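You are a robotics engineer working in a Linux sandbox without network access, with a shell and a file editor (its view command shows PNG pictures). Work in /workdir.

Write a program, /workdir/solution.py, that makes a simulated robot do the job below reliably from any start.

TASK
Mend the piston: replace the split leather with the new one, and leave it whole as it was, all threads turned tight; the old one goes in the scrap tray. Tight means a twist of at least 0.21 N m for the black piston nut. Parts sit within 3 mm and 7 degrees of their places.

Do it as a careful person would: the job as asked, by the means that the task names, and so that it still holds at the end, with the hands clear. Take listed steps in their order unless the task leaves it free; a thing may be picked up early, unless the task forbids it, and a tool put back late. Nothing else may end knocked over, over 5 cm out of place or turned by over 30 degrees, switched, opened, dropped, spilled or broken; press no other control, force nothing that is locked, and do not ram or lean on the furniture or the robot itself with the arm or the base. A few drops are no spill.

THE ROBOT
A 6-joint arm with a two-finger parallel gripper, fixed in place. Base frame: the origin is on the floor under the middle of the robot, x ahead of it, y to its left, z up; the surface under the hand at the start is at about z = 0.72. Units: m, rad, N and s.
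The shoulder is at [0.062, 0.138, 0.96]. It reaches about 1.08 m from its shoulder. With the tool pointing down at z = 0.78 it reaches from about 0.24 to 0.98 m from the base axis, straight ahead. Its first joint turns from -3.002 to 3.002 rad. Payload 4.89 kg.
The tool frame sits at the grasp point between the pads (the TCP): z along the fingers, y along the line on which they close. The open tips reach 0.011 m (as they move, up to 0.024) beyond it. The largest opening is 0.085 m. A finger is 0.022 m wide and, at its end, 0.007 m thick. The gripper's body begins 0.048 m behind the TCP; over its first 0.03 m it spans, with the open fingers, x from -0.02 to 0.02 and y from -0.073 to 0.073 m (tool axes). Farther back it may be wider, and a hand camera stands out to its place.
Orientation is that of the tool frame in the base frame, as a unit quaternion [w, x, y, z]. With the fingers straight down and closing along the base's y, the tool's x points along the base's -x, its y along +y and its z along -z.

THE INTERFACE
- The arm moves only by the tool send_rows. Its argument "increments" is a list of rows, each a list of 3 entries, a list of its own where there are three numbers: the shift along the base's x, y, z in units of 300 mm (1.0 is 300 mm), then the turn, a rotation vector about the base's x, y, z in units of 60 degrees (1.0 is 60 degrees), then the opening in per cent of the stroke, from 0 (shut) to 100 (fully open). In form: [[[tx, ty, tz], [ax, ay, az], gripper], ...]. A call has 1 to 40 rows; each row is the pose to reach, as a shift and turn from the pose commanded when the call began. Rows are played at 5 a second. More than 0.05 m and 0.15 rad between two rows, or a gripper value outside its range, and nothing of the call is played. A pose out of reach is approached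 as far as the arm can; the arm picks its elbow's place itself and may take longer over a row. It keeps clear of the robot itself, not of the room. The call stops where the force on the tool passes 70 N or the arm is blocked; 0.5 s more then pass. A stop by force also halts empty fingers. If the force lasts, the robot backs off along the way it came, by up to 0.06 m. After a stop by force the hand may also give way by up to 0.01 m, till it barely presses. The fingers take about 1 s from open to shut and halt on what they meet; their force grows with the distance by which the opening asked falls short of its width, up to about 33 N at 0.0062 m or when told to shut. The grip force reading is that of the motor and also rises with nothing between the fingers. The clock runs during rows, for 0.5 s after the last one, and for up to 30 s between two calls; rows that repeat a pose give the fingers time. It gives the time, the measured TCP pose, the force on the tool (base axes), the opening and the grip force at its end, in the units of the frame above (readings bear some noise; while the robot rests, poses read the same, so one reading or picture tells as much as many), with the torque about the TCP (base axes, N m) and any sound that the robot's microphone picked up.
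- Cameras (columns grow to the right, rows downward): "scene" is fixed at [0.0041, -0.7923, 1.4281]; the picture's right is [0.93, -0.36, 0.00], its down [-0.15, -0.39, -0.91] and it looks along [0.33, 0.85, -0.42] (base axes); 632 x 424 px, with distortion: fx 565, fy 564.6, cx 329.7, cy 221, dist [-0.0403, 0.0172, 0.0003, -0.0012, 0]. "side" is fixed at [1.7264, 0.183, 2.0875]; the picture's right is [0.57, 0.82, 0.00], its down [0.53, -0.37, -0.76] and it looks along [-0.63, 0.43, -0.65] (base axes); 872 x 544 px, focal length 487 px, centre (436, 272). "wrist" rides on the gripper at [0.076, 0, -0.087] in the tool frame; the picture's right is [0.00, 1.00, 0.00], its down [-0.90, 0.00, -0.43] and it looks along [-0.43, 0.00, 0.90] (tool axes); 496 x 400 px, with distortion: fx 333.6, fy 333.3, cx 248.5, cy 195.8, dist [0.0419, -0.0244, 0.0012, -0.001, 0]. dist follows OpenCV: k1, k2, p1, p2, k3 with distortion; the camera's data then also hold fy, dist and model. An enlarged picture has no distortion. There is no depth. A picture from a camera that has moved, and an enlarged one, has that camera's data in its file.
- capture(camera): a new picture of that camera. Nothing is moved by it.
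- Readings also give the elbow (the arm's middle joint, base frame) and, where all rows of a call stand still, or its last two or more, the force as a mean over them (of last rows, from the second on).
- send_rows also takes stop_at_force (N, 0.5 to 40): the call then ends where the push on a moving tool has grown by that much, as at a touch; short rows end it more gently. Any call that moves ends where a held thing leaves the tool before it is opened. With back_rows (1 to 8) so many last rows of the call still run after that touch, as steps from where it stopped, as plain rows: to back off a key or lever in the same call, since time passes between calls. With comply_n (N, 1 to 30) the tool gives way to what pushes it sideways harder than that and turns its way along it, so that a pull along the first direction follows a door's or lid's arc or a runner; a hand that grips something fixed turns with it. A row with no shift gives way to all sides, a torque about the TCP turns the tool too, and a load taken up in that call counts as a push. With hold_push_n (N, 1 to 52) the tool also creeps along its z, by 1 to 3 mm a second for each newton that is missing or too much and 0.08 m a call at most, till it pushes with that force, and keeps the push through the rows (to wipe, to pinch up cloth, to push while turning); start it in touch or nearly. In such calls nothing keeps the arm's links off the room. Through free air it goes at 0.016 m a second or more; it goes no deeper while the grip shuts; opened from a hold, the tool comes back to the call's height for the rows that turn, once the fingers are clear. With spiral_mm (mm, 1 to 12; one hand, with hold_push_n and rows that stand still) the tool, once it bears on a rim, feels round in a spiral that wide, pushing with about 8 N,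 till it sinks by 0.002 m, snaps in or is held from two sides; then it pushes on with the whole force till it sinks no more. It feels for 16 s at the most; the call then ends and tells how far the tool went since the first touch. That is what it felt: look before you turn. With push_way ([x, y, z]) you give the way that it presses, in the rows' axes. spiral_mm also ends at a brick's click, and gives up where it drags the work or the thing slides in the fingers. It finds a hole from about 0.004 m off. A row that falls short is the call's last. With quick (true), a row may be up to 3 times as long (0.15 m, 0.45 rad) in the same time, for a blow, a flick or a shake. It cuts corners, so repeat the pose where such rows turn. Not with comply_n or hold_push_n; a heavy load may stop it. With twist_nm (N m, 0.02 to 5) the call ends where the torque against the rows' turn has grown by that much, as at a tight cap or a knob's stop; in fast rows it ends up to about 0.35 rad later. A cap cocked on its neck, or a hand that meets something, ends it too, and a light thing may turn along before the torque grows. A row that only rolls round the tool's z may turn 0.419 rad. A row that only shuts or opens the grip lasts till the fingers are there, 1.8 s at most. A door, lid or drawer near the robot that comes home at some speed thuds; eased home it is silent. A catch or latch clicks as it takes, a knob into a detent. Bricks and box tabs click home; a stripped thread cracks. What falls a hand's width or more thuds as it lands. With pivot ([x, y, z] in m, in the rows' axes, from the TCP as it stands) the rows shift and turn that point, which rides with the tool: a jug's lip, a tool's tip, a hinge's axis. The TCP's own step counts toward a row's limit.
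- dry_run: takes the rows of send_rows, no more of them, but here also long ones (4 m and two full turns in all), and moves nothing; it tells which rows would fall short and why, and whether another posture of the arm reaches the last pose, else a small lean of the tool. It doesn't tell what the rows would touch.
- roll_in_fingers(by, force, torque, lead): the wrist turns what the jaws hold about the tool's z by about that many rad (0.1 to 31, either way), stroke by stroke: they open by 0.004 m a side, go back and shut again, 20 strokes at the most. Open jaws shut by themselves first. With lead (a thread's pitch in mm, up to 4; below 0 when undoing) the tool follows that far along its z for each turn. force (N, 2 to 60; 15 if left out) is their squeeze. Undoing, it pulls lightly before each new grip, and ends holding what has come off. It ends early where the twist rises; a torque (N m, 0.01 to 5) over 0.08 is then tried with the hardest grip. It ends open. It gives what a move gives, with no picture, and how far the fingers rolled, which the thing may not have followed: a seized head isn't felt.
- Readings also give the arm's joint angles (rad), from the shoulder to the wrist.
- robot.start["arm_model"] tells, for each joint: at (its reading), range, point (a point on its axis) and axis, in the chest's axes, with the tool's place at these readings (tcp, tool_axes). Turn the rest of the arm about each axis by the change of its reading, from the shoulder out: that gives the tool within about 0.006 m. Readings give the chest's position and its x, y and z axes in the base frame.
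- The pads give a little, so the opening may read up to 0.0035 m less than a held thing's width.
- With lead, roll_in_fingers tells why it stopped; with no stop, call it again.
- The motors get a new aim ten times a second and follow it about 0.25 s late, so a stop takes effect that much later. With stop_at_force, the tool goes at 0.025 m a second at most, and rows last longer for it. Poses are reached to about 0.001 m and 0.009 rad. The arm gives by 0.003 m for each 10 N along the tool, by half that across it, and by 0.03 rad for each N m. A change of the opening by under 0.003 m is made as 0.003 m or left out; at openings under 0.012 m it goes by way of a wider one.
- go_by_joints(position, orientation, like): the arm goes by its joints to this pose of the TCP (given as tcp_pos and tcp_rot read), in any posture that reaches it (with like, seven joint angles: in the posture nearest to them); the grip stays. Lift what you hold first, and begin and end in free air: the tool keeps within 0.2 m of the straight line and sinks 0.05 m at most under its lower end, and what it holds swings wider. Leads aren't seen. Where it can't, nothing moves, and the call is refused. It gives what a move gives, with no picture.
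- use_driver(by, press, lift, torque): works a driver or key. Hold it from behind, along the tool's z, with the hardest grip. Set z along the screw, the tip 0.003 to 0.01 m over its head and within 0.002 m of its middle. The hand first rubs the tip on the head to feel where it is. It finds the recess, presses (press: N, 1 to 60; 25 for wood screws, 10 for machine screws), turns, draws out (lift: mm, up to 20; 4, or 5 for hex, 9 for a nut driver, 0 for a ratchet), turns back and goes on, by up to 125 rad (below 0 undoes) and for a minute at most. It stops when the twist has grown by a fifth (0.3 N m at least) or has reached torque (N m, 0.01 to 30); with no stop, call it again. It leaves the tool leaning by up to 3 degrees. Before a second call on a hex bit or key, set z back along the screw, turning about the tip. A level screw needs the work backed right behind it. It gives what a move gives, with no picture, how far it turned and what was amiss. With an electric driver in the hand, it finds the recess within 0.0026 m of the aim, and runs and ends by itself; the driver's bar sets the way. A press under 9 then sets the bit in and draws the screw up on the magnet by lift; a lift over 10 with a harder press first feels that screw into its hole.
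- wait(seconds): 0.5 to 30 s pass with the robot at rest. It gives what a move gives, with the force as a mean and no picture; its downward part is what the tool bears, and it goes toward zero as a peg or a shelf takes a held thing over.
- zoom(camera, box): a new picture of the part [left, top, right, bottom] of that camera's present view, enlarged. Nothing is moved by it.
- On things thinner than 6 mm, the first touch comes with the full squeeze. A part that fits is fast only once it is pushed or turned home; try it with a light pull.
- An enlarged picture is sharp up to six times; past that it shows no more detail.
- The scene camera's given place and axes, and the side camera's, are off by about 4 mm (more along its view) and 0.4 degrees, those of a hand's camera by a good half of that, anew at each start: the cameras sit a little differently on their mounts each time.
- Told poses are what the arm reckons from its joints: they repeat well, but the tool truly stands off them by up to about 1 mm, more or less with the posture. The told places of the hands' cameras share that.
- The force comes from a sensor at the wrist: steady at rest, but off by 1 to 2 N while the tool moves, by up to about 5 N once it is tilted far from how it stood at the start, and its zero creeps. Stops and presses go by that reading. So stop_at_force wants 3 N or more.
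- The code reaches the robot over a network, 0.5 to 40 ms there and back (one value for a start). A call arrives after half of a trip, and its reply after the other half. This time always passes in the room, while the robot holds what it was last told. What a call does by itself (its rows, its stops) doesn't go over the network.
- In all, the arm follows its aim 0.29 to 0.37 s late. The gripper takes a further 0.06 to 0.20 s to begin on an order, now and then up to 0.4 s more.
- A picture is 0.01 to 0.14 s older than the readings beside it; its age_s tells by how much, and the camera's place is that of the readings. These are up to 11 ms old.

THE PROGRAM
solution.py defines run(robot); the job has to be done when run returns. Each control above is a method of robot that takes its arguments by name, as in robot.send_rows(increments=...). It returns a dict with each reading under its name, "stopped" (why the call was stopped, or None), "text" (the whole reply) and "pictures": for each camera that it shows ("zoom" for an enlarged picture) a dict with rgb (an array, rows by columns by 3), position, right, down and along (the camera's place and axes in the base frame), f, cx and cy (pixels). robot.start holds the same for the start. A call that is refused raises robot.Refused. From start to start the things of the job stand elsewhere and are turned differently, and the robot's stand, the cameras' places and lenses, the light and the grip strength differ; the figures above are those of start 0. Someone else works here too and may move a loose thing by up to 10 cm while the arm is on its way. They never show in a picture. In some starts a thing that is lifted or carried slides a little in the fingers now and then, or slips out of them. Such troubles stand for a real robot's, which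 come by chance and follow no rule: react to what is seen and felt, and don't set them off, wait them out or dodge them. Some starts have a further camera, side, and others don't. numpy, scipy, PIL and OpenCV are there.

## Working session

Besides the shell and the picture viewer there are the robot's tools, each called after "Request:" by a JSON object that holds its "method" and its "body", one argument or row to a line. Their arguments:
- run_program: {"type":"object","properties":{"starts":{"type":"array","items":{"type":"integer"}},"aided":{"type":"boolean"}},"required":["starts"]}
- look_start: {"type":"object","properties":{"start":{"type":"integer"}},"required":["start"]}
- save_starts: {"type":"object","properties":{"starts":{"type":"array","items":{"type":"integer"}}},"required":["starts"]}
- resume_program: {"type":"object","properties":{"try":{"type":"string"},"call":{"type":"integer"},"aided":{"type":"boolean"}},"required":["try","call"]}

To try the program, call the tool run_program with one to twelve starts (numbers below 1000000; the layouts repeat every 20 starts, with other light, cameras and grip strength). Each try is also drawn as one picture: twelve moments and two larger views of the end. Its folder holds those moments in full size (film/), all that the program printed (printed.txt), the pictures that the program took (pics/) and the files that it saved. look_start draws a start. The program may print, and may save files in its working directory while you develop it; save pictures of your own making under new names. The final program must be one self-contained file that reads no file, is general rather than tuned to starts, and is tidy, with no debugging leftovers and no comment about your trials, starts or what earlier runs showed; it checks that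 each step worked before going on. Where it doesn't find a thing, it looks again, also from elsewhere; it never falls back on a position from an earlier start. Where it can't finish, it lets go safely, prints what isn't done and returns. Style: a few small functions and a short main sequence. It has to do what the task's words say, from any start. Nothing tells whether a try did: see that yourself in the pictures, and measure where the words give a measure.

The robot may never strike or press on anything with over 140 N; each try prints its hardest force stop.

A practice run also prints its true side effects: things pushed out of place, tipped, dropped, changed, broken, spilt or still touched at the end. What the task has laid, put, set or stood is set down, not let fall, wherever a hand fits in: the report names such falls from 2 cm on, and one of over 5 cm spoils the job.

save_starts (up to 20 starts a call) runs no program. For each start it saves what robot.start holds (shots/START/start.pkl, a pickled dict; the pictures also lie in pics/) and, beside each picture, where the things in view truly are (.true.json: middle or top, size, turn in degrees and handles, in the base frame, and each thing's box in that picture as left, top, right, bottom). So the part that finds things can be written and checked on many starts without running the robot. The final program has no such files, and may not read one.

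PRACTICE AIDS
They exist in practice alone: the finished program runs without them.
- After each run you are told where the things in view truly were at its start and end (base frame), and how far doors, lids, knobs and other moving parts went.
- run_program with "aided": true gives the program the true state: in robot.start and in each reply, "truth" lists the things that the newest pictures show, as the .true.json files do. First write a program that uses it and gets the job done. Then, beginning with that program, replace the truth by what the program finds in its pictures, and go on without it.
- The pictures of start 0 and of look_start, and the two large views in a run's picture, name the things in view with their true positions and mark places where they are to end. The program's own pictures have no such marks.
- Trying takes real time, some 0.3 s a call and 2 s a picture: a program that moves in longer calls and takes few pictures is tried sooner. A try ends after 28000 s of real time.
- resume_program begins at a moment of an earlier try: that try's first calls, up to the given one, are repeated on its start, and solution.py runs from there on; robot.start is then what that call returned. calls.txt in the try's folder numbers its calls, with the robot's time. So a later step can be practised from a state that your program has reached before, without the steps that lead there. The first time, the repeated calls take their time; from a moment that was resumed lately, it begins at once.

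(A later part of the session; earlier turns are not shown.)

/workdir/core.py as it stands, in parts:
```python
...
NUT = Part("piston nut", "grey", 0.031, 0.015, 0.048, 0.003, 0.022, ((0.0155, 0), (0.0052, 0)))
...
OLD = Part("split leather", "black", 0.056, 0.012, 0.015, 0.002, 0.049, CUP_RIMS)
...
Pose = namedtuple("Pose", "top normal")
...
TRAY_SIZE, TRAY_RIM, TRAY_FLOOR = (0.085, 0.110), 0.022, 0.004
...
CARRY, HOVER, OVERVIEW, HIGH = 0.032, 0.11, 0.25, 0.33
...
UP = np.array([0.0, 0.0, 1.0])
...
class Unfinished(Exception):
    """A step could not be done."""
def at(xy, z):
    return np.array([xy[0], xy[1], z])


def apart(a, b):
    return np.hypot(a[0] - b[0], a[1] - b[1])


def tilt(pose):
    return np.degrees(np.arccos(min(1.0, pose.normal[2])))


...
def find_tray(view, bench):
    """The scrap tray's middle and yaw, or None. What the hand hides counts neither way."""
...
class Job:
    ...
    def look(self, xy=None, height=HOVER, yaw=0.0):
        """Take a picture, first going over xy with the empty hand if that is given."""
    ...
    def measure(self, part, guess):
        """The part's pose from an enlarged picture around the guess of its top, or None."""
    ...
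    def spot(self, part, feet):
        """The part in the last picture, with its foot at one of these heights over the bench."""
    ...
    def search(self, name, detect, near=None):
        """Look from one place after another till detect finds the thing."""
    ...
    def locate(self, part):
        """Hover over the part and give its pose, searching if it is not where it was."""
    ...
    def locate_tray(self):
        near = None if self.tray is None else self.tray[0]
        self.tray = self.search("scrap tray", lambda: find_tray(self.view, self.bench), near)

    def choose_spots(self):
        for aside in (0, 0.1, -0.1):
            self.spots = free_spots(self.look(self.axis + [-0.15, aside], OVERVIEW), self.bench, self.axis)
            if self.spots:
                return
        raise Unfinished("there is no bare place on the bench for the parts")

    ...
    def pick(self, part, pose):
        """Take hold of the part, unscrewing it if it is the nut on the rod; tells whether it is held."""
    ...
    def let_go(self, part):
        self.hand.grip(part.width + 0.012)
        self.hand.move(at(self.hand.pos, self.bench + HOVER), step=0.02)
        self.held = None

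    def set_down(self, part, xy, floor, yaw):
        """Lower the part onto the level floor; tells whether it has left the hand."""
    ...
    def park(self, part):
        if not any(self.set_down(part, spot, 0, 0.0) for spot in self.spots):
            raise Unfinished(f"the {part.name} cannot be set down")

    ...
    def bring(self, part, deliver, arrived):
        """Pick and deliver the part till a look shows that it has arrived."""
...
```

```bash
cd /workdir && wc -l core.py && cat core.py
```

```text
595 core.py
"""Mend the pump piston: strip the rod, scrap the split leather, rebuild with the new one."""
from collections import namedtuple

import cv2
import numpy as np
from scipy.spatial.transform import Rotation

# Lengths are in metres. seat: the part's foot over the bench when it is assembled. tip: the
# fingertips over its foot when it is held. squeeze: the opening asked for to hold it.
# rims: (radius, depth under its top) of the circular edges that show from above.
Part = namedtuple("Part", "name colour width height seat tip squeeze rims")
CUP_RIMS = ((0.028, 0), (0.0249, 0), (0.0055, 0.009))
NUT = Part("piston nut", "grey", 0.031, 0.015, 0.048, 0.003, 0.022, ((0.0155, 0), (0.0052, 0)))
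DISC = Part("valve disc", "red", 0.042, 0.010, 0.038, 0.002, 0.033, ((0.021, 0), (0.0055, 0)))
SPREADER = Part("spreader", "yellow", 0.034, 0.020, 0.018, 0.011, 0.025,
                ((0.017, 0), (0.0055, 0), (0.022, 0.012)))
OLD = Part("split leather", "black", 0.056, 0.012, 0.015, 0.002, 0.049, CUP_RIMS)
NEW = Part("new leather", "yellow", 0.056, 0.012, 0.015, 0.002, 0.049, CUP_RIMS)
Pose = namedtuple("Pose", "top normal")

ROD_TOP = 0.061
PITCH_MM = 1.5
TIGHT_NM = 0.30
TRAY_SIZE, TRAY_RIM, TRAY_FLOOR = (0.085, 0.110), 0.022, 0.004
OPEN = 0.085
CARRY, HOVER, OVERVIEW, HIGH = 0.032, 0.11, 0.25, 0.33
VANTAGES = [(x, y) for x in (0.57, 0.72, 0.42) for y in (0.25, 0.0, 0.5, -0.25)]
TRIES = 6
UP = np.array([0.0, 0.0, 1.0])
DOWN = Rotation.from_quat([0, 1, 0, 0])


class Unfinished(Exception):
    """A step could not be done."""


def at(xy, z):
    return np.array([xy[0], xy[1], z])


def apart(a, b):
    return np.hypot(a[0] - b[0], a[1] - b[1])


def tilt(pose):
    return np.degrees(np.arccos(min(1.0, pose.normal[2])))


def tip_reach(opening):
    """How far the fingertips stand beyond the TCP."""
    return np.interp(opening, [0.009, 0.030, 0.042, 0.056, 0.068, 0.085],
                     [0.0241, 0.0232, 0.0218, 0.0192, 0.0165, 0.0106])


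# ---------------------------------------------------------------- seeing

class View:
    """A wrist picture with its camera model; shift corrects the camera's told place."""

    def __init__(self, reply, shift):
        self.pic = next(iter(reply["pictures"].values()))
        self.axes = np.array([self.pic[k] for k in ("right", "down", "along")])
        self.eye = np.array(self.pic["position"]) + shift @ self.axes
        self.rgb = self.pic["rgb"].astype(np.float32)

    def pixel(self, points):
        pic, cam = self.pic, (points - self.eye) @ self.axes.T
        x, y = (np.clip(cam[..., i] / np.maximum(cam[..., 2], 1e-3), -1.3, 1.3) for i in (0, 1))
        k1, k2, p1, p2, k3 = pic.get("dist", np.zeros(5))
        q = x * x + y * y
        k = 1 + np.minimum(q, 1) * (k1 + np.minimum(q, 1) * (k2 + np.minimum(q, 1) * k3))
        return (pic["cx"] - 0.5 + pic["f"] * (x * k + 2 * p1 * x * y + p2 * (q + 2 * x * x)),
                pic["cy"] - 0.5 + pic.get("fy", pic["f"]) * (y * k + p1 * (q + 2 * y * y) + 2 * p2 * x * y))

    def sample(self, points):
        u, v = self.pixel(points)
        return cv2.remap(self.rgb, u.astype(np.float32), v.astype(np.float32), cv2.INTER_LINEAR,
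                         borderMode=cv2.BORDER_REPLICATE)

    def shows(self, points):
        u, v = self.pixel(points)
        return (u > 0) & (v > 0) & (u < self.rgb.shape[1] - 1) & (v < self.rgb.shape[0] - 1)


def tones(rgb):
    """Log red over green, log blue over green and log brightness."""
    r, g, b = np.moveaxis(np.log(rgb + 8), -1, 0)
    return np.stack([r - g, b - g, g], -1)


def wood_tone(view):
    """The commonest tone in the part of the picture that the fingers leave free."""
    seen = tones(view.rgb[:int(0.6 * len(view.rgb)):4, ::4]).reshape(-1, 3)
    tone = np.median(seen, 0)
    for _ in range(4):
        alike = (np.abs(seen - tone)[:, :2].max(1) < 0.06) & (seen[:, 2] > tone[2] - 0.25)
        if alike.any():
            tone = np.median(seen[alike], 0)
    return tone


CELL = 0.002


def plan(view, z):
    """The picture laid flat on the level z: its points, and masks of the colours there."""
    height = view.eye[2] - z
    middle = view.eye + view.axes[2] * height / -view.axes[2, 2]
    steps = np.arange(-height, height, CELL)
    x, y = np.meshgrid(middle[0] + steps, middle[1] + steps, indexing="ij")
    points = np.dstack([x, y, np.full_like(x, z)])
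    shown = view.shows(points)
    red, blue, light = np.moveaxis(tones(cv2.medianBlur(view.sample(points), 3)) - wood_tone(view), -1, 0)
    masks = {"red": red > 0.42,
             "yellow": (blue < -0.17) & (red < 0.55),
             "blue": (blue > 0.24) & (red < -0.15),
             "grey": (np.abs(red + 0.05) < 0.12) & (light < -0.15) & (light - 5 * blue < -0.65),
             "black": (np.abs(red) < 0.25) & (light < -0.6),
             "wood": (np.abs(red) < 0.08) & (np.abs(blue + 0.015) < 0.08) & (np.abs(light + 0.05) < 0.45),
             "shown": shown}
    return points, {name: (mask & shown).astype(np.float32) for name, mask in masks.items()}


def ring_mean(mask, inner, outer):
    n = int(outer / CELL) + 1
    radius = np.hypot(*np.mgrid[-n:n + 1, -n:n + 1]) * CELL
    kernel = ((radius >= inner) & (radius <= outer)).astype(np.float32)
    return cv2.filter2D(mask, -1, kernel / kernel.sum(), borderType=cv2.BORDER_CONSTANT)


def peaks(points, score, least, spacing, count):
    """The best places of a score map, in their order and apart from each other."""
    found = []
    while len(found) < count and score.max() > least:
        found.append(points[np.unravel_index(score.argmax(), score.shape)])
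        score = np.where(np.linalg.norm(points - found[-1], axis=-1) < spacing, -np.inf, score)
    return found


def candidates(view, part, top_z):
    """Round patches of the part's colour and size."""
    points, masks = plan(view, top_z)
    mask, radius = masks[part.colour], max(part.rims)[0]
    score = ring_mean(mask, 0.007, radius - 0.002) - ring_mean(mask, radius + 0.004, radius + 0.010)
    return peaks(points, score, 0.45, 0.025, 4)


def rim_points(part, top, turn, count):
    """Points on the part's rims, with their outward directions."""
    angle = np.arange(count) * 2 * np.pi / count
    out = turn.apply(np.c_[np.cos(angle), np.sin(angle), 0 * angle])
    points = [top + radius * out - depth * turn.apply(UP) for radius, depth in part.rims]
    return np.vstack(points), np.tile(out, (len(part.rims), 1))


def edge_offsets(view, points, out, band):
    """Where the sharpest edge lies along each outward line, and its contrast."""
    along = np.linspace(-band, band, 33)
    strips = cv2.GaussianBlur(view.sample(points[:, None] + out[:, None] * along[:, None]), (7, 1), 1.2)
    slope = np.linalg.norm(np.gradient(strips, axis=1), axis=2)
    row, best = np.arange(len(points)), slope[:, 1:-1].argmax(1) + 1
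    before, peak, after = (slope[row, best + i] for i in (-1, 0, 1))
    fine = np.clip(0.5 * (before - after) / np.minimum(before - 2 * peak + after, -1e-6), -0.5, 0.5)
    return along[best] + fine * (along[1] - along[0]), peak


def fit_part(view, part, guess):
    """The pose that lays the part's rims on the picture's edges, and the share that agree."""
    turn = Rotation.identity()
    points, out = rim_points(part, np.zeros(3), turn, 36)
    steps = np.arange(-0.009, 0.0091, 0.00075)
    tops = guess + np.array([[x, y, 0] for x in steps for y in steps])
    inside, outside = (view.sample(tops[:, None] + points + side * out) for side in (-0.0008, 0.0008))
    top = tops[np.minimum(np.linalg.norm(inside - outside, axis=2), 40).mean(1).argmax()]
    for band in (0.002, 0.0015, 0.0012, 0.001, 0.0008, 0.0008):
        points, out = rim_points(part, top, turn, 90)
        offset, contrast = edge_offsets(view, points, out, band)
        normal, ray = turn.apply(UP), points - view.eye
        seen = out - np.outer((out * ray).sum(1) / (ray @ normal), normal)
        slopes = np.c_[seen, np.cross(points - top, seen)[:, :2]]
        damping = np.diag([1e-3, 1e-3, 1e-2, 2e-5, 2e-5])
        left = offset
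        for _ in range(8):
            weight = np.minimum(contrast / 2, 1) / (1 + (5 * left / band) ** 2) ** 2
            step = np.linalg.solve(slopes.T @ (slopes * weight[:, None]) + damping, slopes.T @ (weight * offset))
            left = offset - slopes @ step
        top, turn = top + step[:3], Rotation.from_rotvec([*step[3:], 0]) * turn
    return Pose(top, turn.apply(UP)), np.mean((np.abs(left) < 0.00025) & (contrast > 0.6))


def find_tray(view, bench):
    """The scrap tray's middle and yaw, or None. What the hand hides counts neither way."""
    points, masks = plan(view, bench + TRAY_RIM)
    vote = 2 * masks["blue"] - masks["shown"] * (1 - masks["black"] * (1 - masks["blue"]))
    x, y = np.mgrid[-42:43, -42:43] * CELL
    best, found = 0.3, None
    for yaw in np.radians(np.arange(-90, 90, 4)):
        beyond = np.maximum(np.abs(x * np.cos(yaw) + y * np.sin(yaw)) - TRAY_SIZE[0] / 2,
                            np.abs(y * np.cos(yaw) - x * np.sin(yaw)) - TRAY_SIZE[1] / 2)
        kernel = ((beyond <= 0) / np.sum(beyond <= 0)).astype(np.float32)
        score = cv2.filter2D(vote, -1, kernel, borderType=cv2.BORDER_CONSTANT)
        if score.max() > best:
            best, found = score.max(), (points[score > score.max() - 0.005].mean(0)[:2], yaw)
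    return found


def clutter(masks):
    """What is seen and is not bare bench, without thin lines such as the joints of the planks."""
    return cv2.morphologyEx(masks["shown"] - masks["wood"], cv2.MORPH_OPEN, np.ones((4, 4), np.uint8))


def free_spots(view, bench, axis):
    """Bare places on the bench, the handiest first."""
    points, masks = plan(view, bench)
    room = cv2.distanceTransform((masks["shown"] - clutter(masks) > 0.5).astype(np.uint8), cv2.DIST_L2, 5) * CELL
    away = np.linalg.norm(points[..., :2] - axis, axis=-1)
    score = 2 * np.minimum(room, 0.07) - np.linalg.norm(points[..., :2] - axis + [0.12, 0], axis=-1)
    return peaks(points, np.where((room > 0.045) & (away > 0.11) & (away < 0.24), score, -1), -1, 0.07, 4)


def grasp_yaw(view, part, top):
    """The hand's yaw that keeps the fingers farthest from the part's neighbours."""
    points, masks = plan(view, top[2])
    near = points[clutter(masks) > 0.5][:, :2] - top[:2]
    near = near[np.linalg.norm(near, axis=1) > max(part.rims)[0] + 0.007]

    def cost(yaw):
        across = np.abs(near @ [np.cos(yaw), np.sin(yaw)]) - 0.011
        along = np.abs(near @ [-np.sin(yaw), np.cos(yaw)]) - part.width / 2 - 0.014
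        gap = np.hypot(np.maximum(across, 0), 0.5 * np.maximum(along, 0))
        return np.exp(-(gap / 0.008) ** 2).sum() + 3 * abs(yaw)

    return min(np.radians(np.arange(-90, 91, 10)), key=cost)


# ---------------------------------------------------------------- moving

class Hand:
    """The arm, with its tool pointing down."""

    def __init__(self, robot):
        self.robot, self.asked = robot, OPEN
        self.note(robot.start)

    def note(self, reply):
        w, x, y, z = reply["tcp_rot"]
        self.pos, self.rot = np.array(reply["tcp_pos"]), Rotation.from_quat([x, y, z, w])
        self.yaw = reply["joint angles"][0] - reply["joint angles"][-1]
        self.opening, self.force = reply["opening"], reply["grasp_force"]
        return reply["stopped"]

    def play(self, shifts, turns, **options):
        rows = [[list(shift / 0.3), list(turn / np.radians(60)), min(100.0, 100 * self.asked / OPEN)]
                for shift, turn in zip(shifts, turns)]
        return self.note(self.robot.send_rows(increments=rows + rows[-1:], **options))

    def move(self, *path, yaw=None, step=0.04, **options):
        """Go through the points of path, turning to yaw on the way. Tells why it stopped, if it did."""
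        if yaw is not None and abs(yaw - self.yaw) > 2.5:
            self.move(self.pos, yaw=(yaw + self.yaw) / 2)
        turn = np.zeros(3)
        if yaw is not None:
            turn = (Rotation.from_rotvec(yaw * UP) * DOWN * self.rot.inv()).as_rotvec()
            turn *= np.linalg.norm(turn) > 0.011  # the arm ignores less, and such orders would add up
        corners = np.array([self.pos, *path]) - self.pos
        lengths = np.r_[0, np.cumsum(np.linalg.norm(np.diff(corners, axis=0), axis=1))]
        count = int(min(39, max(lengths[-1] / step, np.linalg.norm(turn) / 0.14) + 1))
        shares = np.arange(1, count + 1) / count
        shifts = np.array([np.interp(shares * lengths[-1], lengths, c) for c in corners.T]).T
        return self.play(shifts, np.outer(shares, turn), **options)

    def feel(self, point, force=4):
        """Go slowly towards point; tells whether something stopped the hand."""
        return bool(self.move(point, step=0.003, stop_at_force=force))

    def grip(self, opening):
        self.asked = opening
        self.play(np.zeros((3, 3)), np.zeros((3, 3)))

    def holds(self, part):
        return self.force > 4 and self.opening > part.squeeze

    def roll(self, by, **options):
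        """Screw the gripped nut on (by > 0) or off; tells why it stopped, if it did."""
        stopped = self.note(self.robot.roll_in_fingers(by=by, force=30, lead=np.sign(by) * PITCH_MM, **options))
        self.asked = NUT.squeeze if self.holds(NUT) else self.opening
        return stopped


class Job:
    """The hand and what it has found out about the bench."""

    def __init__(self, robot):
        self.robot, self.hand = robot, Hand(robot)
        self.bench = 0.72
        self.shift = np.zeros(3)
        self.axis = self.tray = self.view = self.held = None
        self.last_seen, self.spots, self.tight = {}, [], False

    # ------------------------------------------------------------ looking

    def look(self, xy=None, height=HOVER, yaw=0.0):
        """Take a picture, first going over xy with the empty hand if that is given."""
        if xy is not None:
            hand, goal = self.hand, at(xy, self.bench + height)
            clear = HIGH if apart(hand.pos, goal) > 0.22 else HOVER if apart(hand.pos, goal) > 0.015 else 0
            level = max(hand.pos[2], goal[2], self.bench + clear)
            if abs(yaw - hand.yaw) > 0.1 and hand.pos[2] < self.bench + ROD_TOP + 0.015:
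                hand.move(at(hand.pos, level))
            hand.asked = OPEN
            hand.move(at(hand.pos, level), at(goal, level), goal, yaw=yaw)
        self.view = View(self.robot.capture(camera="wrist"), self.shift)
        return self.view

    def measure(self, part, guess):
        """The part's pose from an enlarged picture around the guess of its top, or None."""
        view = self.view
        if not view.shows(guess):
            return None
        half = view.pic["f"] * (max(part.rims)[0] + 0.010) / ((guess - view.eye) @ view.axes[2])
        box = np.tile(view.pixel(guess), 2) + [-half, -half, half, half]
        box = np.clip(box, 0, np.tile(view.rgb.shape[1::-1], 2))
        close = View(self.robot.zoom(camera="wrist", box=[int(b) for b in box]), self.shift)
        pose, agree = fit_part(close, part, guess)
        return pose if agree > 0.45 and abs(pose.top[2] - guess[2]) < 0.025 and tilt(pose) < 25 else None

    def spot(self, part, feet):
        """The part in the last picture, with its foot at one of these heights over the bench."""
        for foot in feet:
            for guess in candidates(self.view, part, self.bench + foot + part.height):
                pose = self.measure(part, guess)
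                if pose:
                    return pose
        return None

    def search(self, name, detect, near=None):
        """Look from one place after another till detect finds the thing."""
        places = [(xy, HIGH) for xy in VANTAGES]
        if near is not None:
            places.sort(key=lambda place: apart(place[0], near - np.array([0.08, 0])))
            places.insert(0, (near - np.array([0.06, 0]), HIGH))
        for xy, height in places:
            self.look(xy, height)
            found = detect()
            if found:
                return found
        raise Unfinished(f"the {name} is nowhere to be seen")

    def on_rod(self, pose):
        return apart(pose.top, self.axis) < 0.005

    def seated(self, part, pose):
        gap = pose.top[2] - (self.bench + part.seat + part.height)
        return self.on_rod(pose) and abs(gap) < 0.002 and tilt(pose) < 4

    def locate(self, part):
        """Hover over the part and give its pose, searching if it is not where it was."""
        def detect():
            on_seat = at(self.axis, self.bench + part.seat + part.height)
            return self.spot(part, [0]) or self.measure(part, on_seat)

        for _ in range(TRIES):
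            top = self.last_seen[part]
            self.look(top, HOVER)
            pose = self.measure(part, top) or detect()
            if not pose:
                pose = self.search(part.name, detect, top[:2])
            self.last_seen[part] = pose.top
            if apart(pose.top, self.hand.pos) < 0.012 and self.hand.pos[2] < self.bench + HOVER + 0.01:
                return pose
        raise Unfinished(f"the {part.name} cannot be made out")

    def locate_tray(self):
        near = None if self.tray is None else self.tray[0]
        self.tray = self.search("scrap tray", lambda: find_tray(self.view, self.bench), near)

    def choose_spots(self):
        for aside in (0, 0.1, -0.1):
            self.spots = free_spots(self.look(self.axis + [-0.15, aside], OVERVIEW), self.bench, self.axis)
            if self.spots:
                return
        raise Unfinished("there is no bare place on the bench for the parts")

    # ------------------------------------------------------------ getting ready

    def survey(self):
        """Find the piston, the new leather and the tray before anything is taken apart."""
        self.axis = self.search("piston", lambda: self.spot(NUT, [NUT.seat])).top[:2]
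        self.last_seen[NEW] = self.search(NEW.name, lambda: self.spot(NEW, [0]), self.axis).top
        self.locate_tray()

    def feel_bench(self):
        """Touch a bare place with the open fingertips to learn the bench's height."""
        self.choose_spots()
        for spot in self.spots:
            self.hand.move(at(spot, self.hand.pos[2]), at(spot, self.bench + 0.045))
            touched = self.hand.feel(at(spot, self.bench))
            height = self.hand.pos[2] - tip_reach(OPEN)
            self.hand.move(at(spot, self.bench + HOVER))
            if touched and abs(height - self.bench) < 0.008:
                self.bench = height
                return
        raise Unfinished("the bench's top cannot be felt")

    def calibrate(self):
        """See the nut from three sides: that gives the camera's true place and the rod's axis."""
        top_z = self.bench + NUT.seat + NUT.height
        self.last_seen[NUT] = at(self.axis, top_z)
        guess = self.locate(NUT).top
        rows, sides = [], []
        for yaw in (-np.pi / 2, np.pi / 2, 0.0):
            self.look(guess, top_z - self.bench + 0.016, yaw)
            pose = self.measure(NUT, at(guess, top_z)) or self.spot(NUT, [NUT.seat])
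            if not pose:
                raise Unfinished("the piston nut cannot be made out")
            rows.append(np.c_[np.eye(3)[:, :2], -self.view.axes.T])
            sides.append(pose.top - top_z * UP)
        self.shift = np.linalg.lstsq(np.vstack(rows), np.hstack(sides), rcond=None)[0][2:]
        self.axis = (pose.top + self.shift @ self.view.axes)[:2]
        for part in (NUT, DISC, SPREADER, OLD):
            self.last_seen[part] = at(self.axis, self.bench + part.seat + part.height)

    # ------------------------------------------------------------ handling

    def pick(self, part, pose):
        """Take hold of the part, unscrewing it if it is the nut on the rod; tells whether it is held."""
        hand, on_rod = self.hand, self.on_rod(pose)
        yaw = 0.0 if on_rod else grasp_yaw(self.view, part, pose.top)
        if not on_rod:
            self.look(pose.top, ROD_TOP + 0.02, yaw)
            pose = self.measure(part, pose.top)
            if not pose:
                return False
        foot = max(pose.top[2] - part.height, self.bench)
        for level in (self.bench, self.bench + part.seat):
            foot = level if abs(foot - level) < 0.002 else foot
        hang = part.tip + tip_reach(part.width)
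        goal = at(self.axis if on_rod else pose.top, foot + hang)
        hand.asked = part.width + 0.012
        hand.move(goal + (part.height + 0.008) * UP, yaw=yaw)
        if hand.feel(goal, 5) and hand.pos[2] > goal[2] + 0.002:
            return False
        hand.grip(part.squeeze)
        self.held = at((0, 0), foot - hand.pos[2])
        if part is NUT and on_rod and hand.holds(part):
            self.unscrew(hand.pos[2] - foot)
        return hand.holds(part)

    def unscrew(self, hang):
        """Turn the nut till it comes off its thread; it is then still held."""
        for _ in range(TRIES):
            self.hand.roll(-16)
            if self.hand.holds(NUT):
                return
            self.square_up(min(self.hand.pos[2], self.bench + ROD_TOP + hang))
        raise Unfinished("the piston nut does not come off")

    def square_up(self, z):
        """Bring the open hand back onto the rod's axis, from which rolling lets it drift."""
        self.hand.move(at(self.axis, z + 0.003), at(self.axis, z), yaw=0.3 if abs(self.hand.yaw) < 0.1 else 0.0)

    def carry(self, part, xy, yaw):
        """Carry the held part low over the bench, and higher near the piston; tells whether it is still held."""
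        hand = self.hand

        def over(point):
            foot = np.interp(apart(point, self.axis), [0.085, 0.115], [ROD_TOP + 0.008, CARRY])
            return at(point, self.bench + foot - self.held[2])

        if abs(over(hand.pos)[2] - hand.pos[2]) > 0.002:
            hand.move(over(hand.pos), step=0.008)
        if hand.holds(part):
            hand.move(*[over(p) for p in np.linspace(hand.pos[:2], xy[:2], 30)], yaw=yaw, step=0.025)
        self.last_seen[part] = at(hand.pos, self.bench + part.height)
        return hand.holds(part)

    def let_go(self, part):
        self.hand.grip(part.width + 0.012)
        self.hand.move(at(self.hand.pos, self.bench + HOVER), step=0.02)
        self.held = None

    def set_down(self, part, xy, floor, yaw):
        """Lower the part onto the level floor; tells whether it has left the hand."""
        hand = self.hand
        if self.carry(part, xy, yaw):
            z = self.bench + floor - self.held[2]
            touched = hand.feel(at(xy, z - 0.006))
            if hand.holds(part) and not (touched and hand.pos[2] < z + 0.009):
                return False
        self.let_go(part)
        return True

    def park(self, part):
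        if not any(self.set_down(part, spot, 0, 0.0) for spot in self.spots):
            raise Unfinished(f"the {part.name} cannot be set down")

    def scrap(self, part):
        """Set the part down in the tray, after a last look at where that stands."""
        if self.carry(part, self.tray[0] + [0.025, 0], 0.0):
            tray = find_tray(self.look(), self.bench)
            if tray and apart(tray[0], self.tray[0]) < 0.012:
                if self.set_down(part, self.tray[0], TRAY_FLOOR, self.tray[1]):
                    return
            self.park(part)

    def in_tray(self, part, pose):
        self.locate_tray()
        return apart(pose.top, self.tray[0]) < 0.03 and tilt(pose) < 7 and pose.top[2] < self.bench + TRAY_RIM

    def slip_on(self, part, depth):
        """Lead the held part's hole onto the rod, till its foot is at depth; tells whether it got there."""
        hand = self.hand
        for attempt in range(4):
            if not self.carry(part, self.axis, 0.0):
                return False
            self.look()
            pose = self.measure(part, hand.pos + self.held + part.height * UP)
            if not pose or tilt(pose) > 3.5:
                return False
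            self.held = pose.top - part.height * pose.normal - hand.pos
            if np.linalg.norm(self.held + (part.tip + tip_reach(part.width)) * UP) > 0.006:
                return False
            mouth = at(self.axis, self.bench + ROD_TOP) - self.held
            hand.move(mouth + 0.004 * UP)
            for force in (4, 8):
                hand.feel(at(mouth, self.bench + depth - 0.004 - self.held[2]), force)
                foot = hand.pos[2] + self.held[2] - self.bench
                if foot < depth + 0.0015 or not hand.holds(part):
                    self.last_seen[part] = at(self.axis, self.bench + depth + part.height)
                    return hand.holds(part)
                if foot > ROD_TOP - 0.002:
                    break
        return False

    def mount(self, part):
        """Put the held part on the rod; one that sits badly in the fingers is set down for a new grip."""
        hand = self.hand
        if self.slip_on(part, ROD_TOP - 0.004 if part is NUT else part.seat):
            if part is NUT:
                self.screw_down()
        elif hand.holds(part):
            return self.park(part)
        self.let_go(part)

    def screw_down(self):
        """Turn the nut till its twist reaches the torque wanted."""
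        self.last_seen[NUT] = at(self.axis, self.bench + NUT.seat + NUT.height)
        for _ in range(TRIES):
            stopped = self.hand.roll(16, torque=TIGHT_NM)
            if stopped:
                self.tight = "torque asked" in stopped
                return
            self.square_up(max(self.hand.pos[2], self.bench + NUT.seat + 0.001 + tip_reach(NUT.width)))

    def bring(self, part, deliver, arrived):
        """Pick and deliver the part till a look shows that it has arrived."""
        for _ in range(TRIES):
            pose = self.locate(part)
            if arrived(part, pose):
                return
            if self.pick(part, self.locate(part) if deliver == self.scrap else pose):
                deliver(part)
            else:
                self.let_go(part)
        raise Unfinished(f"the {part.name} did not get to its place")

    def withdraw(self):
        """Set down whatever is held and lift the hand clear."""
        hand = self.hand
        if self.held is not None and hand.force > 4:
            hand.feel(at(hand.pos, self.bench + 0.015))
            hand.grip(min(OPEN, hand.opening + 0.012))
        hand.move(at(hand.pos, max(hand.pos[2], self.bench + HIGH)))


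def run(robot):
    job = Job(robot)
    try:
        job.survey()
        job.feel_bench()
        job.calibrate()
        for part in (NUT, DISC, SPREADER):
            job.choose_spots()
            job.bring(part, job.park, lambda _, pose: not job.on_rod(pose))
        job.choose_spots()
        job.bring(OLD, job.scrap, job.in_tray)
        for part in (NEW, SPREADER, DISC):
            job.choose_spots()
            job.bring(part, job.mount, job.seated)
        job.choose_spots()
        job.bring(NUT, job.mount, lambda _, pose: job.tight and job.seated(NUT, pose))
        print("The piston is mended and the split leather is in the scrap tray.")
    except (Unfinished, robot.Refused) as trouble:
        print(f"Not finished: {trouble}.")
    job.withdraw()
```

```bash
cd /workdir && cat dev.py mont.py t1.py && cat solution.py && ls runs && cat shots/0/pics/*wrist*.true.json 2>/dev/null | head -80; ls shots/0 shots/0/pics
```

```text
import pickle,glob,cv2,numpy as np
def load(f):
    o=pickle.load(open(f,'rb')); return o, list(o['pictures'].values())[0]
def grid(ims,cols,W,H=None,labels=None):
    H=H or W; out=[]
    for k,i in enumerate(ims):
        i=np.clip(i,0,255).astype(np.uint8)
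        if i.ndim==2: i=np.dstack([i]*3)
        s=min(W/i.shape[1],H/i.shape[0]); i=cv2.resize(i,None,fx=s,fy=s,interpolation=cv2.INTER_AREA if s<1 else cv2.INTER_CUBIC)
        c=np.zeros((H,W,3),np.uint8); c[:min(H,i.shape[0]),:min(W,i.shape[1])]=i[:H,:W]
        if labels: cv2.putText(c,str(labels[k]),(3,14),0,0.5,(255,0,255),1)
        out.append(c)
    while len(out)%cols: out.append(np.zeros((H,W,3),np.uint8))
    cv2.imwrite('/tmp/m.png',np.vstack([np.hstack(out[r:r+cols]) for r in range(0,len(out),cols)])[:,:,::-1])
import sys,cv2,numpy as np
out=sys.argv[1]; cols=int(sys.argv[2]); W=int(sys.argv[3]); fs=sys.argv[4:]
ims=[]
H=int(W*0.81)
for f in fs:
    i=cv2.imread(f); s=min(W/i.shape[1],H/i.shape[0]); i=cv2.resize(i,None,fx=s,fy=s,interpolation=cv2.INTER_CUBIC if s>1 else cv2.INTER_AREA)
    c=np.zeros((H,W,3),np.uint8); c[:min(H,i.shape[0]),:min(W,i.shape[1])]=i[:H,:W]
    cv2.putText(c,'/'.join(f.split('/')[-3:])[-40:],(3,14),0,0.45,(0,255,255),1); ims.append(c)
while len(ims)%cols: ims.append(np.zeros((H,W,3),np.uint8))
cv2.imwrite(out,np.vstack([np.hstack(ims[r:r+cols]) for r in range(0,len(ims),cols)]))
from dev import *; from core import *
import json,time
np.set_printoptions(precision=2,suppress=True,linewidth=220)
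def rank(c,X): 
    d=[apart(k,X) for k in c]
    return f'{int(np.argmin(d))}/{len(c)} {min(d)*1e3:.0f}mm' if d and min(d)<0.02 else f'--/{len(c)}'
for s in (1,2,4,7,8,10,11,12,13,16,17,19):
    T={}
    for n in ('s0','s1','n0'):
        T.update({t['name']:t for t in load(f'runs/009_start{s}/x_{n}.pkl')[0]['truth']})
    N=np.array(T['black piston nut']['centre']);L=np.array(T['new leather']['centre']);Y=np.array(T['scrap']['top'])
    for n in ('s0','s1','t'):
        v=View(load(f'runs/009_start{s}/x_{n}.pkl')[0],np.zeros(3)); t0=time.process_time()
        tr=find_tray(v,0.72); t1=time.process_time()
        print(s,n,'nut',rank(candidates(v,NUT,0.783),N),'new',rank(candidates(v,NEW,0.732),L),'tray',None if not tr else ((tr[0]-Y[:2])*1e3,round(np.degrees(tr[1])-T['scrap']['yaw']-90)),round(t1-t0,2),end=' | ')
    print()
    for n,part,g in (('c0z',NUT,N+[0.003,-0.002,0.008]),('c4z',NUT,N+[-0.004,0.002,0.008]),('lz',NEW,L+[0.004,0.002,0.006]),('lz',SPREADER,L+[0.004,0.002,0.014])):
        v=View(load(f'runs/009_start{s}/x_{n}.pkl')[0],np.zeros(3)); p,q=fit_part(v,part,g); print('    ',n,(p.top-(N+[0,0,.008] if part is NUT else L+[0,0,.006]))*1e3,np.degrees(p.normal[:2]),q.round(2),end='')
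    print()
import numpy as np, pickle, cv2
from scipy.spatial.transform import Rotation as Rot
DOWN = Rot.from_quat([0,1,0,0])
def rot_of(r):
    w,x,y,z=r['tcp_rot']; return Rot.from_quat([x,y,z,w])
def show(tag,o,full=False):
    e=(rot_of(o)*DOWN.inv()).as_rotvec()
    print(tag,'t',o['time'],o['tcp_pos'],np.round(e,3),'F',o['contact_force'],'M',o['moment'],'op',o['opening'],'gf',o['grasp_force'],'stop',o['stopped'])
    known=('time','tcp_','contact_force','moment','opening','grasp_force','joint','elbow','chest')
    for l in o['text'].split('\n'):
        if not l.startswith(known): print('     >',l)
class A:
    def __init__(s,robot):
        s.r=robot; s.sync(robot.start); s.g=min(100,robot.start['opening']/0.00085)
    def sync(s,o):
        s.p=np.array(o['tcp_pos']); s.R=rot_of(o)
    def go(s,p=None,R=None,g=None,step=0.04,hold=1,tag='',**k):
        p=s.p if p is None else p
        R=s.R if R is None else R
        g=s.g if g is None else g
        d=np.array(p)-s.p; w=(R*s.R.inv()).as_rotvec()
        n=int(max(1,np.ceil(np.linalg.norm(d)/step),np.ceil(np.linalg.norm(w)/0.13)))
        rows=[[list(d*i/n/0.3),list(w*i/n/np.radians(60)),g] for i in range(1,n+1)]
        rows+= [rows[-1]]*hold
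        o=s.r.send_rows(increments=rows,**k)
        s.p=np.array(p,float); s.R=R; s.g=g
        show(f'{tag} go{np.round(p,4)}',o)
        if o['stopped']: s.sync(o)
        s.o=o
        return o
def save(n,o):
    for c,p in o['pictures'].items():
        cv2.imwrite(f'x_{n}.png',p['rgb'][:,:,::-1])
        pickle.dump(o,open(f'x_{n}.pkl','wb'))
def truth(o,names=('nut','disc','spreader','leather')):
    for t in o.get('truth',[]):
        if any(n in t['name'] for n in names): print('       T',t['name'],t['centre'],t['yaw'],t['tilt'],t['foot_top_z'])
def yaw(a): return Rot.from_rotvec([0,0,a])*DOWN
import io,contextlib
def show(*a,**k): pass
def px(p,X):
    d=np.array(X)-p['position']; z=d@p['along']
    return p['cx']+p['f']*(d@p['right'])/z, p['cy']+p['f']*(d@p['down'])/z, p['f']/z
def run(robot):
    a=A(robot); T={}
    def pic(n,X=None,r=None):
        o=robot.capture(camera='wrist'); pickle.dump(o,open(f'x_{n}.pkl','wb'))
        for t in o['truth']: T[t['name']]=np.array(t.get('centre',t.get('top')))
        if X is not None:
            u,v,s=px(o['pictures']['wrist'],X); h=s*r
            o=robot.zoom(camera='wrist',box=[int(u-h),int(v-h),int(u+h),int(v+h)]); pickle.dump(o,open(f'x_{n}z.pkl','wb'))
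    for t in robot.start['truth']: T[t['name']]=np.array(t.get('centre',t.get('top')))
    a.go([0.6,0.3,1.05],DOWN); pic('s0')
    a.go([0.6,0.05,1.05],DOWN); pic('s1')
    N=T['black piston nut']; top=N+[0,0,0.0075]
    a.go(top+[0,0,0.15]); pic('n0')
    a.go(top+[0,0,0.065],yaw(-np.pi/2)); pic('c0',top,0.024)
    a.go(top+[0,0,0.014]); pic('c1',top,0.024)
    a.go(R=DOWN); pic('c4',top,0.024)
    a.go(R=yaw(np.pi/2)); pic('c2',top,0.024)
    a.go(top+[0,0,0.065]); pic('c3',top,0.024)
    L=T['new leather']
    a.go([L[0],L[1],0.85],DOWN); a.go([L[0],L[1],0.81]); pic('l',L+[0,0,0.006],0.036)
    L=T['scrap']
    a.go([L[0]+0.03,L[1],0.84]); pic('t')
    a.go(N*[1,1,0]+[-0.15,0,0.95]); pic('p')
002_start0
003_start0
004_start0
005_start0
006_start0
007_start0
008_start0
009_start1
009_start10
009_start11
009_start12
009_start13
009_start16
009_start17
009_start19
009_start2
009_start4
009_start7
009_start8
{"time_s": 0.0, "things": [{"name": "new leather", "centre": [0.612, 0.242, 0.726], "size": [0.056, 0.056, 0.012], "yaw": 106.0, "tilt": 0, "foot_top_z": [0.72, 0.732], "box": [316, 136, 361, 179]}, {"name": "brass spreader", "centre": [0.78, 0.37, 0.748], "size": [0.044, 0.044, 0.02], "yaw": -90.0, "tilt": 0, "foot_top_z": [0.738, 0.758], "box": [408, 257, 432, 266]}, {"name": "red valve disc", "centre": [0.78, 0.37, 0.763], "size": [0.042, 0.042, 0.01], "yaw": -90.0, "tilt": 0, "foot_top_z": [0.758, 0.768], "box": [415, 265, 439, 281]}, {"name": "black piston nut", "centre": [0.78, 0.37, 0.775], "size": [0.031, 0.031, 0.015], "yaw": -90.0, "tilt": 0, "foot_top_z": [0.768, 0.783], "box": [422, 274, 441, 294]}, {"name": "split leather", "centre": [0.78, 0.37, 0.741], "size": [0.056, 0.056, 0.012], "yaw": -90.0, "tilt": 0, "foot_top_z": [0.735, 0.747], "box": [400, 252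, 437, 271]}, {"name": "scrap", "top": [0.609, 0.011, 0.724], "size": [0.104, 0.079], "yaw": -94.0}, {"name": "scrap tray", "centre": [0.609, 0.011, 0.731], "size": [0.11, 0.085, 0.022], "yaw": -94.0, "tilt": 0, "foot_top_z": [0.72, 0.742], "box": [109, 119, 203, 192]}]}shots/0:
pics
start.pkl

shots/0/pics:
000_scene.json
000_scene.png
000_scene.true.json
000_side.json
000_side.png
000_side.true.json
000_wrist.json
000_wrist.png
000_wrist.true.json
```

View /workdir/start0/pics/000_scene.png

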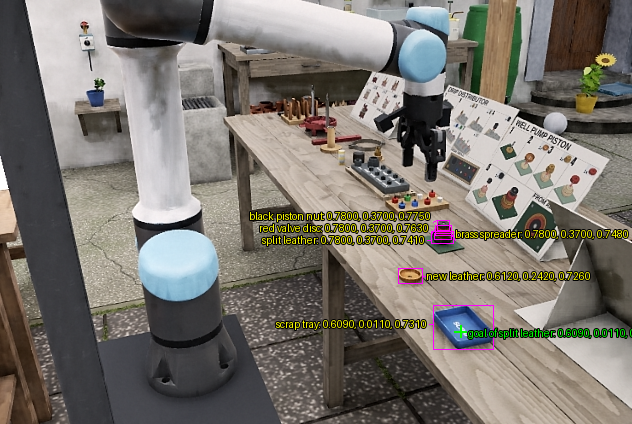

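```bash
cd /workdir && nproc && cat runs/009_start10/printed.txt | tail -30; ls runs/009_start10 runs/009_start10/pics | head -60
```

```text
2
runs/009_start10:
calls.txt
film
film.png
pics
printed.txt
solution.py
x_c0.pkl
x_c0z.pkl
x_c1.pkl
x_c1z.pkl
x_c2.pkl
x_c2z.pkl
x_c3.pkl
x_c3z.pkl
x_c4.pkl
x_c4z.pkl
x_l.pkl
x_lz.pkl
x_n0.pkl
x_p.pkl
x_s0.pkl
x_s1.pkl
x_t.pkl

runs/009_start10/pics:
000_scene.json
000_scene.png
000_side.json
000_side.png
000_wrist.json
000_wrist.png
002_wrist.json
002_wrist.png
004_wrist.json
004_wrist.png
007_wrist.json
007_wrist.png
009_wrist.json
009_wrist.png
010_zoom.json
010_zoom.png
012_wrist.json
012_wrist.png
013_zoom.json
013_zoom.png
016_wrist.json
016_wrist.png
017_zoom.json
017_zoom.png
019_wrist.json
019_wrist.png
020_zoom.json
020_zoom.png
022_wrist.json
022_wrist.png
023_zoom.json
023_zoom.png
027_wrist.json
027_wrist.png
```

```bash
cd /workdir && python - <<'EOF'
s=open('core.py').read()
s=s.replace('''def fit_part(view, part, guess):''','''def fit_part(view, part, guess, level=False):''')
s=s.replace('''        damping = np.diag([1e-3, 1e-3, 1e-2, 2e-5, 2e-5])''','''        damping = np.diag([1e-3, 1e-3, 1e-2, *[1e3 if level else 2e-5] * 2])''')
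s=s.replace('''    def measure(self, part, guess):''','''    def measure(self, part, guess, level=False):''')
s=s.replace('''fit_part(close, part, guess)
        return pose if agree > 0.45''','''fit_part(close, part, guess, level)
        return pose if agree > 0.52''')
s=s.replace('''pose = self.measure(NUT, at(guess, top_z)) or self.spot(NUT, [NUT.seat])''','''pose = self.measure(NUT, at(guess, top_z), level=True)''')
s=s.replace('''            tray = find_tray(self.look(), self.bench)
            if tray and apart(tray[0], self.tray[0]) < 0.012:
                if self.set_down(part, self.tray[0], TRAY_FLOOR, self.tray[1]):
                    return
            self.park(part)
''','''            tray = find_tray(self.look(), self.bench)
            if tray and apart(tray[0], self.tray[0]) < 0.012:
                if self.set_down(part, self.tray[0], TRAY_FLOOR, self.tray[1]):
                    return
            self.park(part)
            self.locate_tray()
        else:
            self.let_go(part)
''')
s=s.replace('''        self.locate_tray()
        return apart(pose.top, self.tray[0]) < 0.03 and tilt(pose) < 7 and pose.top[2] < self.bench + TRAY_RIM''','''        tray = find_tray(self.view, self.bench)
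        return bool(tray) and apart(pose.top, tray[0]) < 0.03 and tilt(pose) < 7 and pose.top[2] < self.bench + TRAY_RIM''')
s=s.replace('''            if self.pick(part, self.locate(part) if deliver == self.scrap else pose):''','''            if self.pick(part, pose):''')
s=s.replace('''        raise Unfinished(f"the {part.name} did not get to its place")''','''        if not arrived(part, self.locate(part)):
            raise Unfinished(f"the {part.name} did not get to its place")''')
s=s.replace('''        self.tray = self.search("scrap tray", lambda: find_tray(self.view, self.bench), near)
''','''        self.tray = self.search("scrap tray", lambda: find_tray(self.view, self.bench), near)
        self.tray = find_tray(self.look(self.tray[0], OVERVIEW), self.bench) or self.tray
''')
s=s.replace('''        job.choose_spots()
        job.bring(OLD''','''        job.locate_tray()
        job.choose_spots()
        job.bring(OLD''')
open('core.py','w').write(s)
EOF
cat > dbg.py <<'EOF'


# ======================= practice-only instrumentation =======================
import time as _time
np.set_printoptions(precision=4, suppress=True, linewidth=200)
_S = {"n": 0, "t": 0.0, "truth": {}, "depth": 0, "pic": None}
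_NAMES = {"piston nut": "black piston nut", "valve disc": "red valve disc", "spreader": "brass spreader",
          "split leather": "split leather", "new leather": "new leather"}


def _p(*a):
    print("  " * _S["depth"] + " ".join(str(x) for x in a))


class _Robot:
    def __init__(s, r):
        s._r, s.start, s.Refused = r, r.start, r.Refused

    def __getattr__(s, name):
        f = getattr(s._r, name)

        def call(**k):
            o = f(**k)
            _S["n"] += 1
            for t in o.get("truth", []) or []:
                _S["truth"][t["name"]] = t
            if "tcp_pos" in o:
                _S["t"] = o["time"]
                w, x, y, z = o["tcp_rot"]
                zax = Rotation.from_quat([x, y, z, w]).apply(UP)
                kk = {a: b for a, b in k.items() if a != "increments"}
                known = ('time', 'tcp_', 'contact_force', 'moment', 'opening', 'grasp_force', 'joint', 'elbow', 'chest')
                extra = " / ".join(l for l in o["text"].split("\n") if l and not l.startswith(known))
                _p(f"#{_S['n']} {name}{len(k.get('increments', []))} {kk or ''} t={o['time']:.0f} p={o['tcp_pos']}"
                   f" yaw={o['joint angles'][0]-o['joint angles'][-1]:.2f} lean={np.round(zax[:2],3)} F={o['contact_force']}"
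                   f" Mz={o['moment'][2]} op={o['opening']} gf={o['grasp_force']} {extra[:260]}")
            else:
                _p(f"#{_S['n']} {name} {k.get('box', '')}")
            return o
        return call


def _fmt(x):
    if isinstance(x, Part):
        return x.name
    if isinstance(x, Pose):
        return f"Pose({x.top} tilt {tilt(x):.1f})"
    if callable(x):
        return getattr(x, "__name__", "fn")
    if isinstance(x, View):
        return "view"
    return str(x)


def _trace(cls, name):
    f = getattr(cls, name)

    def g(self, *a, **k):
        _p(f">{name}", *[_fmt(x) for x in a], k or "")
        _S["depth"] += 1
        try:
            r = f(self, *a, **k)
        finally:
            _S["depth"] -= 1
        if name == "calibrate":
            _p("<calibrate shift", self.shift * 1e3, "axis", self.axis, "bench", self.bench)
        elif name == "choose_spots":
            _p("<spots", [s[:2] for s in self.spots])
        elif name == "locate_tray":
            _p("<tray", self.tray, _S["truth"].get("scrap"))
        elif r is not None:
            _p(f"<{name}", _fmt(r))
        return r
    g.__name__ = name
    setattr(cls, name, g)


for _n in DEBUG_TRACE if "DEBUG_TRACE" in globals() else (
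        "survey feel_bench calibrate search locate locate_tray choose_spots pick unscrew set_down park scrap in_tray "
        "slip_on mount screw_down bring withdraw let_go").split():
    if hasattr(Job, _n):
        _trace(Job, _n)

_fit = fit_part


def fit_part(view, part, guess, *a, **k):
    pose, agree = _fit(view, part, guess, *a, **k)
    t = _S["truth"].get(_NAMES[part.name])
    err = ""
    if t:
        err = f"err(mm)={np.round((pose.top - part.height / 2 * pose.normal - t['centre']) * 1e3, 1)} truetilt={t['tilt']}"
    _p(f"fit {part.name} guess={guess} top={pose.top} n={np.round(np.degrees(pose.normal[:2]), 1)} agree={agree:.2f} {err}")
    return pose, agree


_run = run


def run(robot):
    _run(_Robot(robot))
    print("END t", _S["t"], "calls", _S["n"], "cpu", round(_time.process_time(), 1))
EOF
cat > mk.sh <<'EOF'
#!/bin/bash
cd /workdir && cat core.py dbg.py > solution.py && python -c "import solution" && echo built
EOF
chmod +x mk.sh && ./mk.sh
```

```text
built
```

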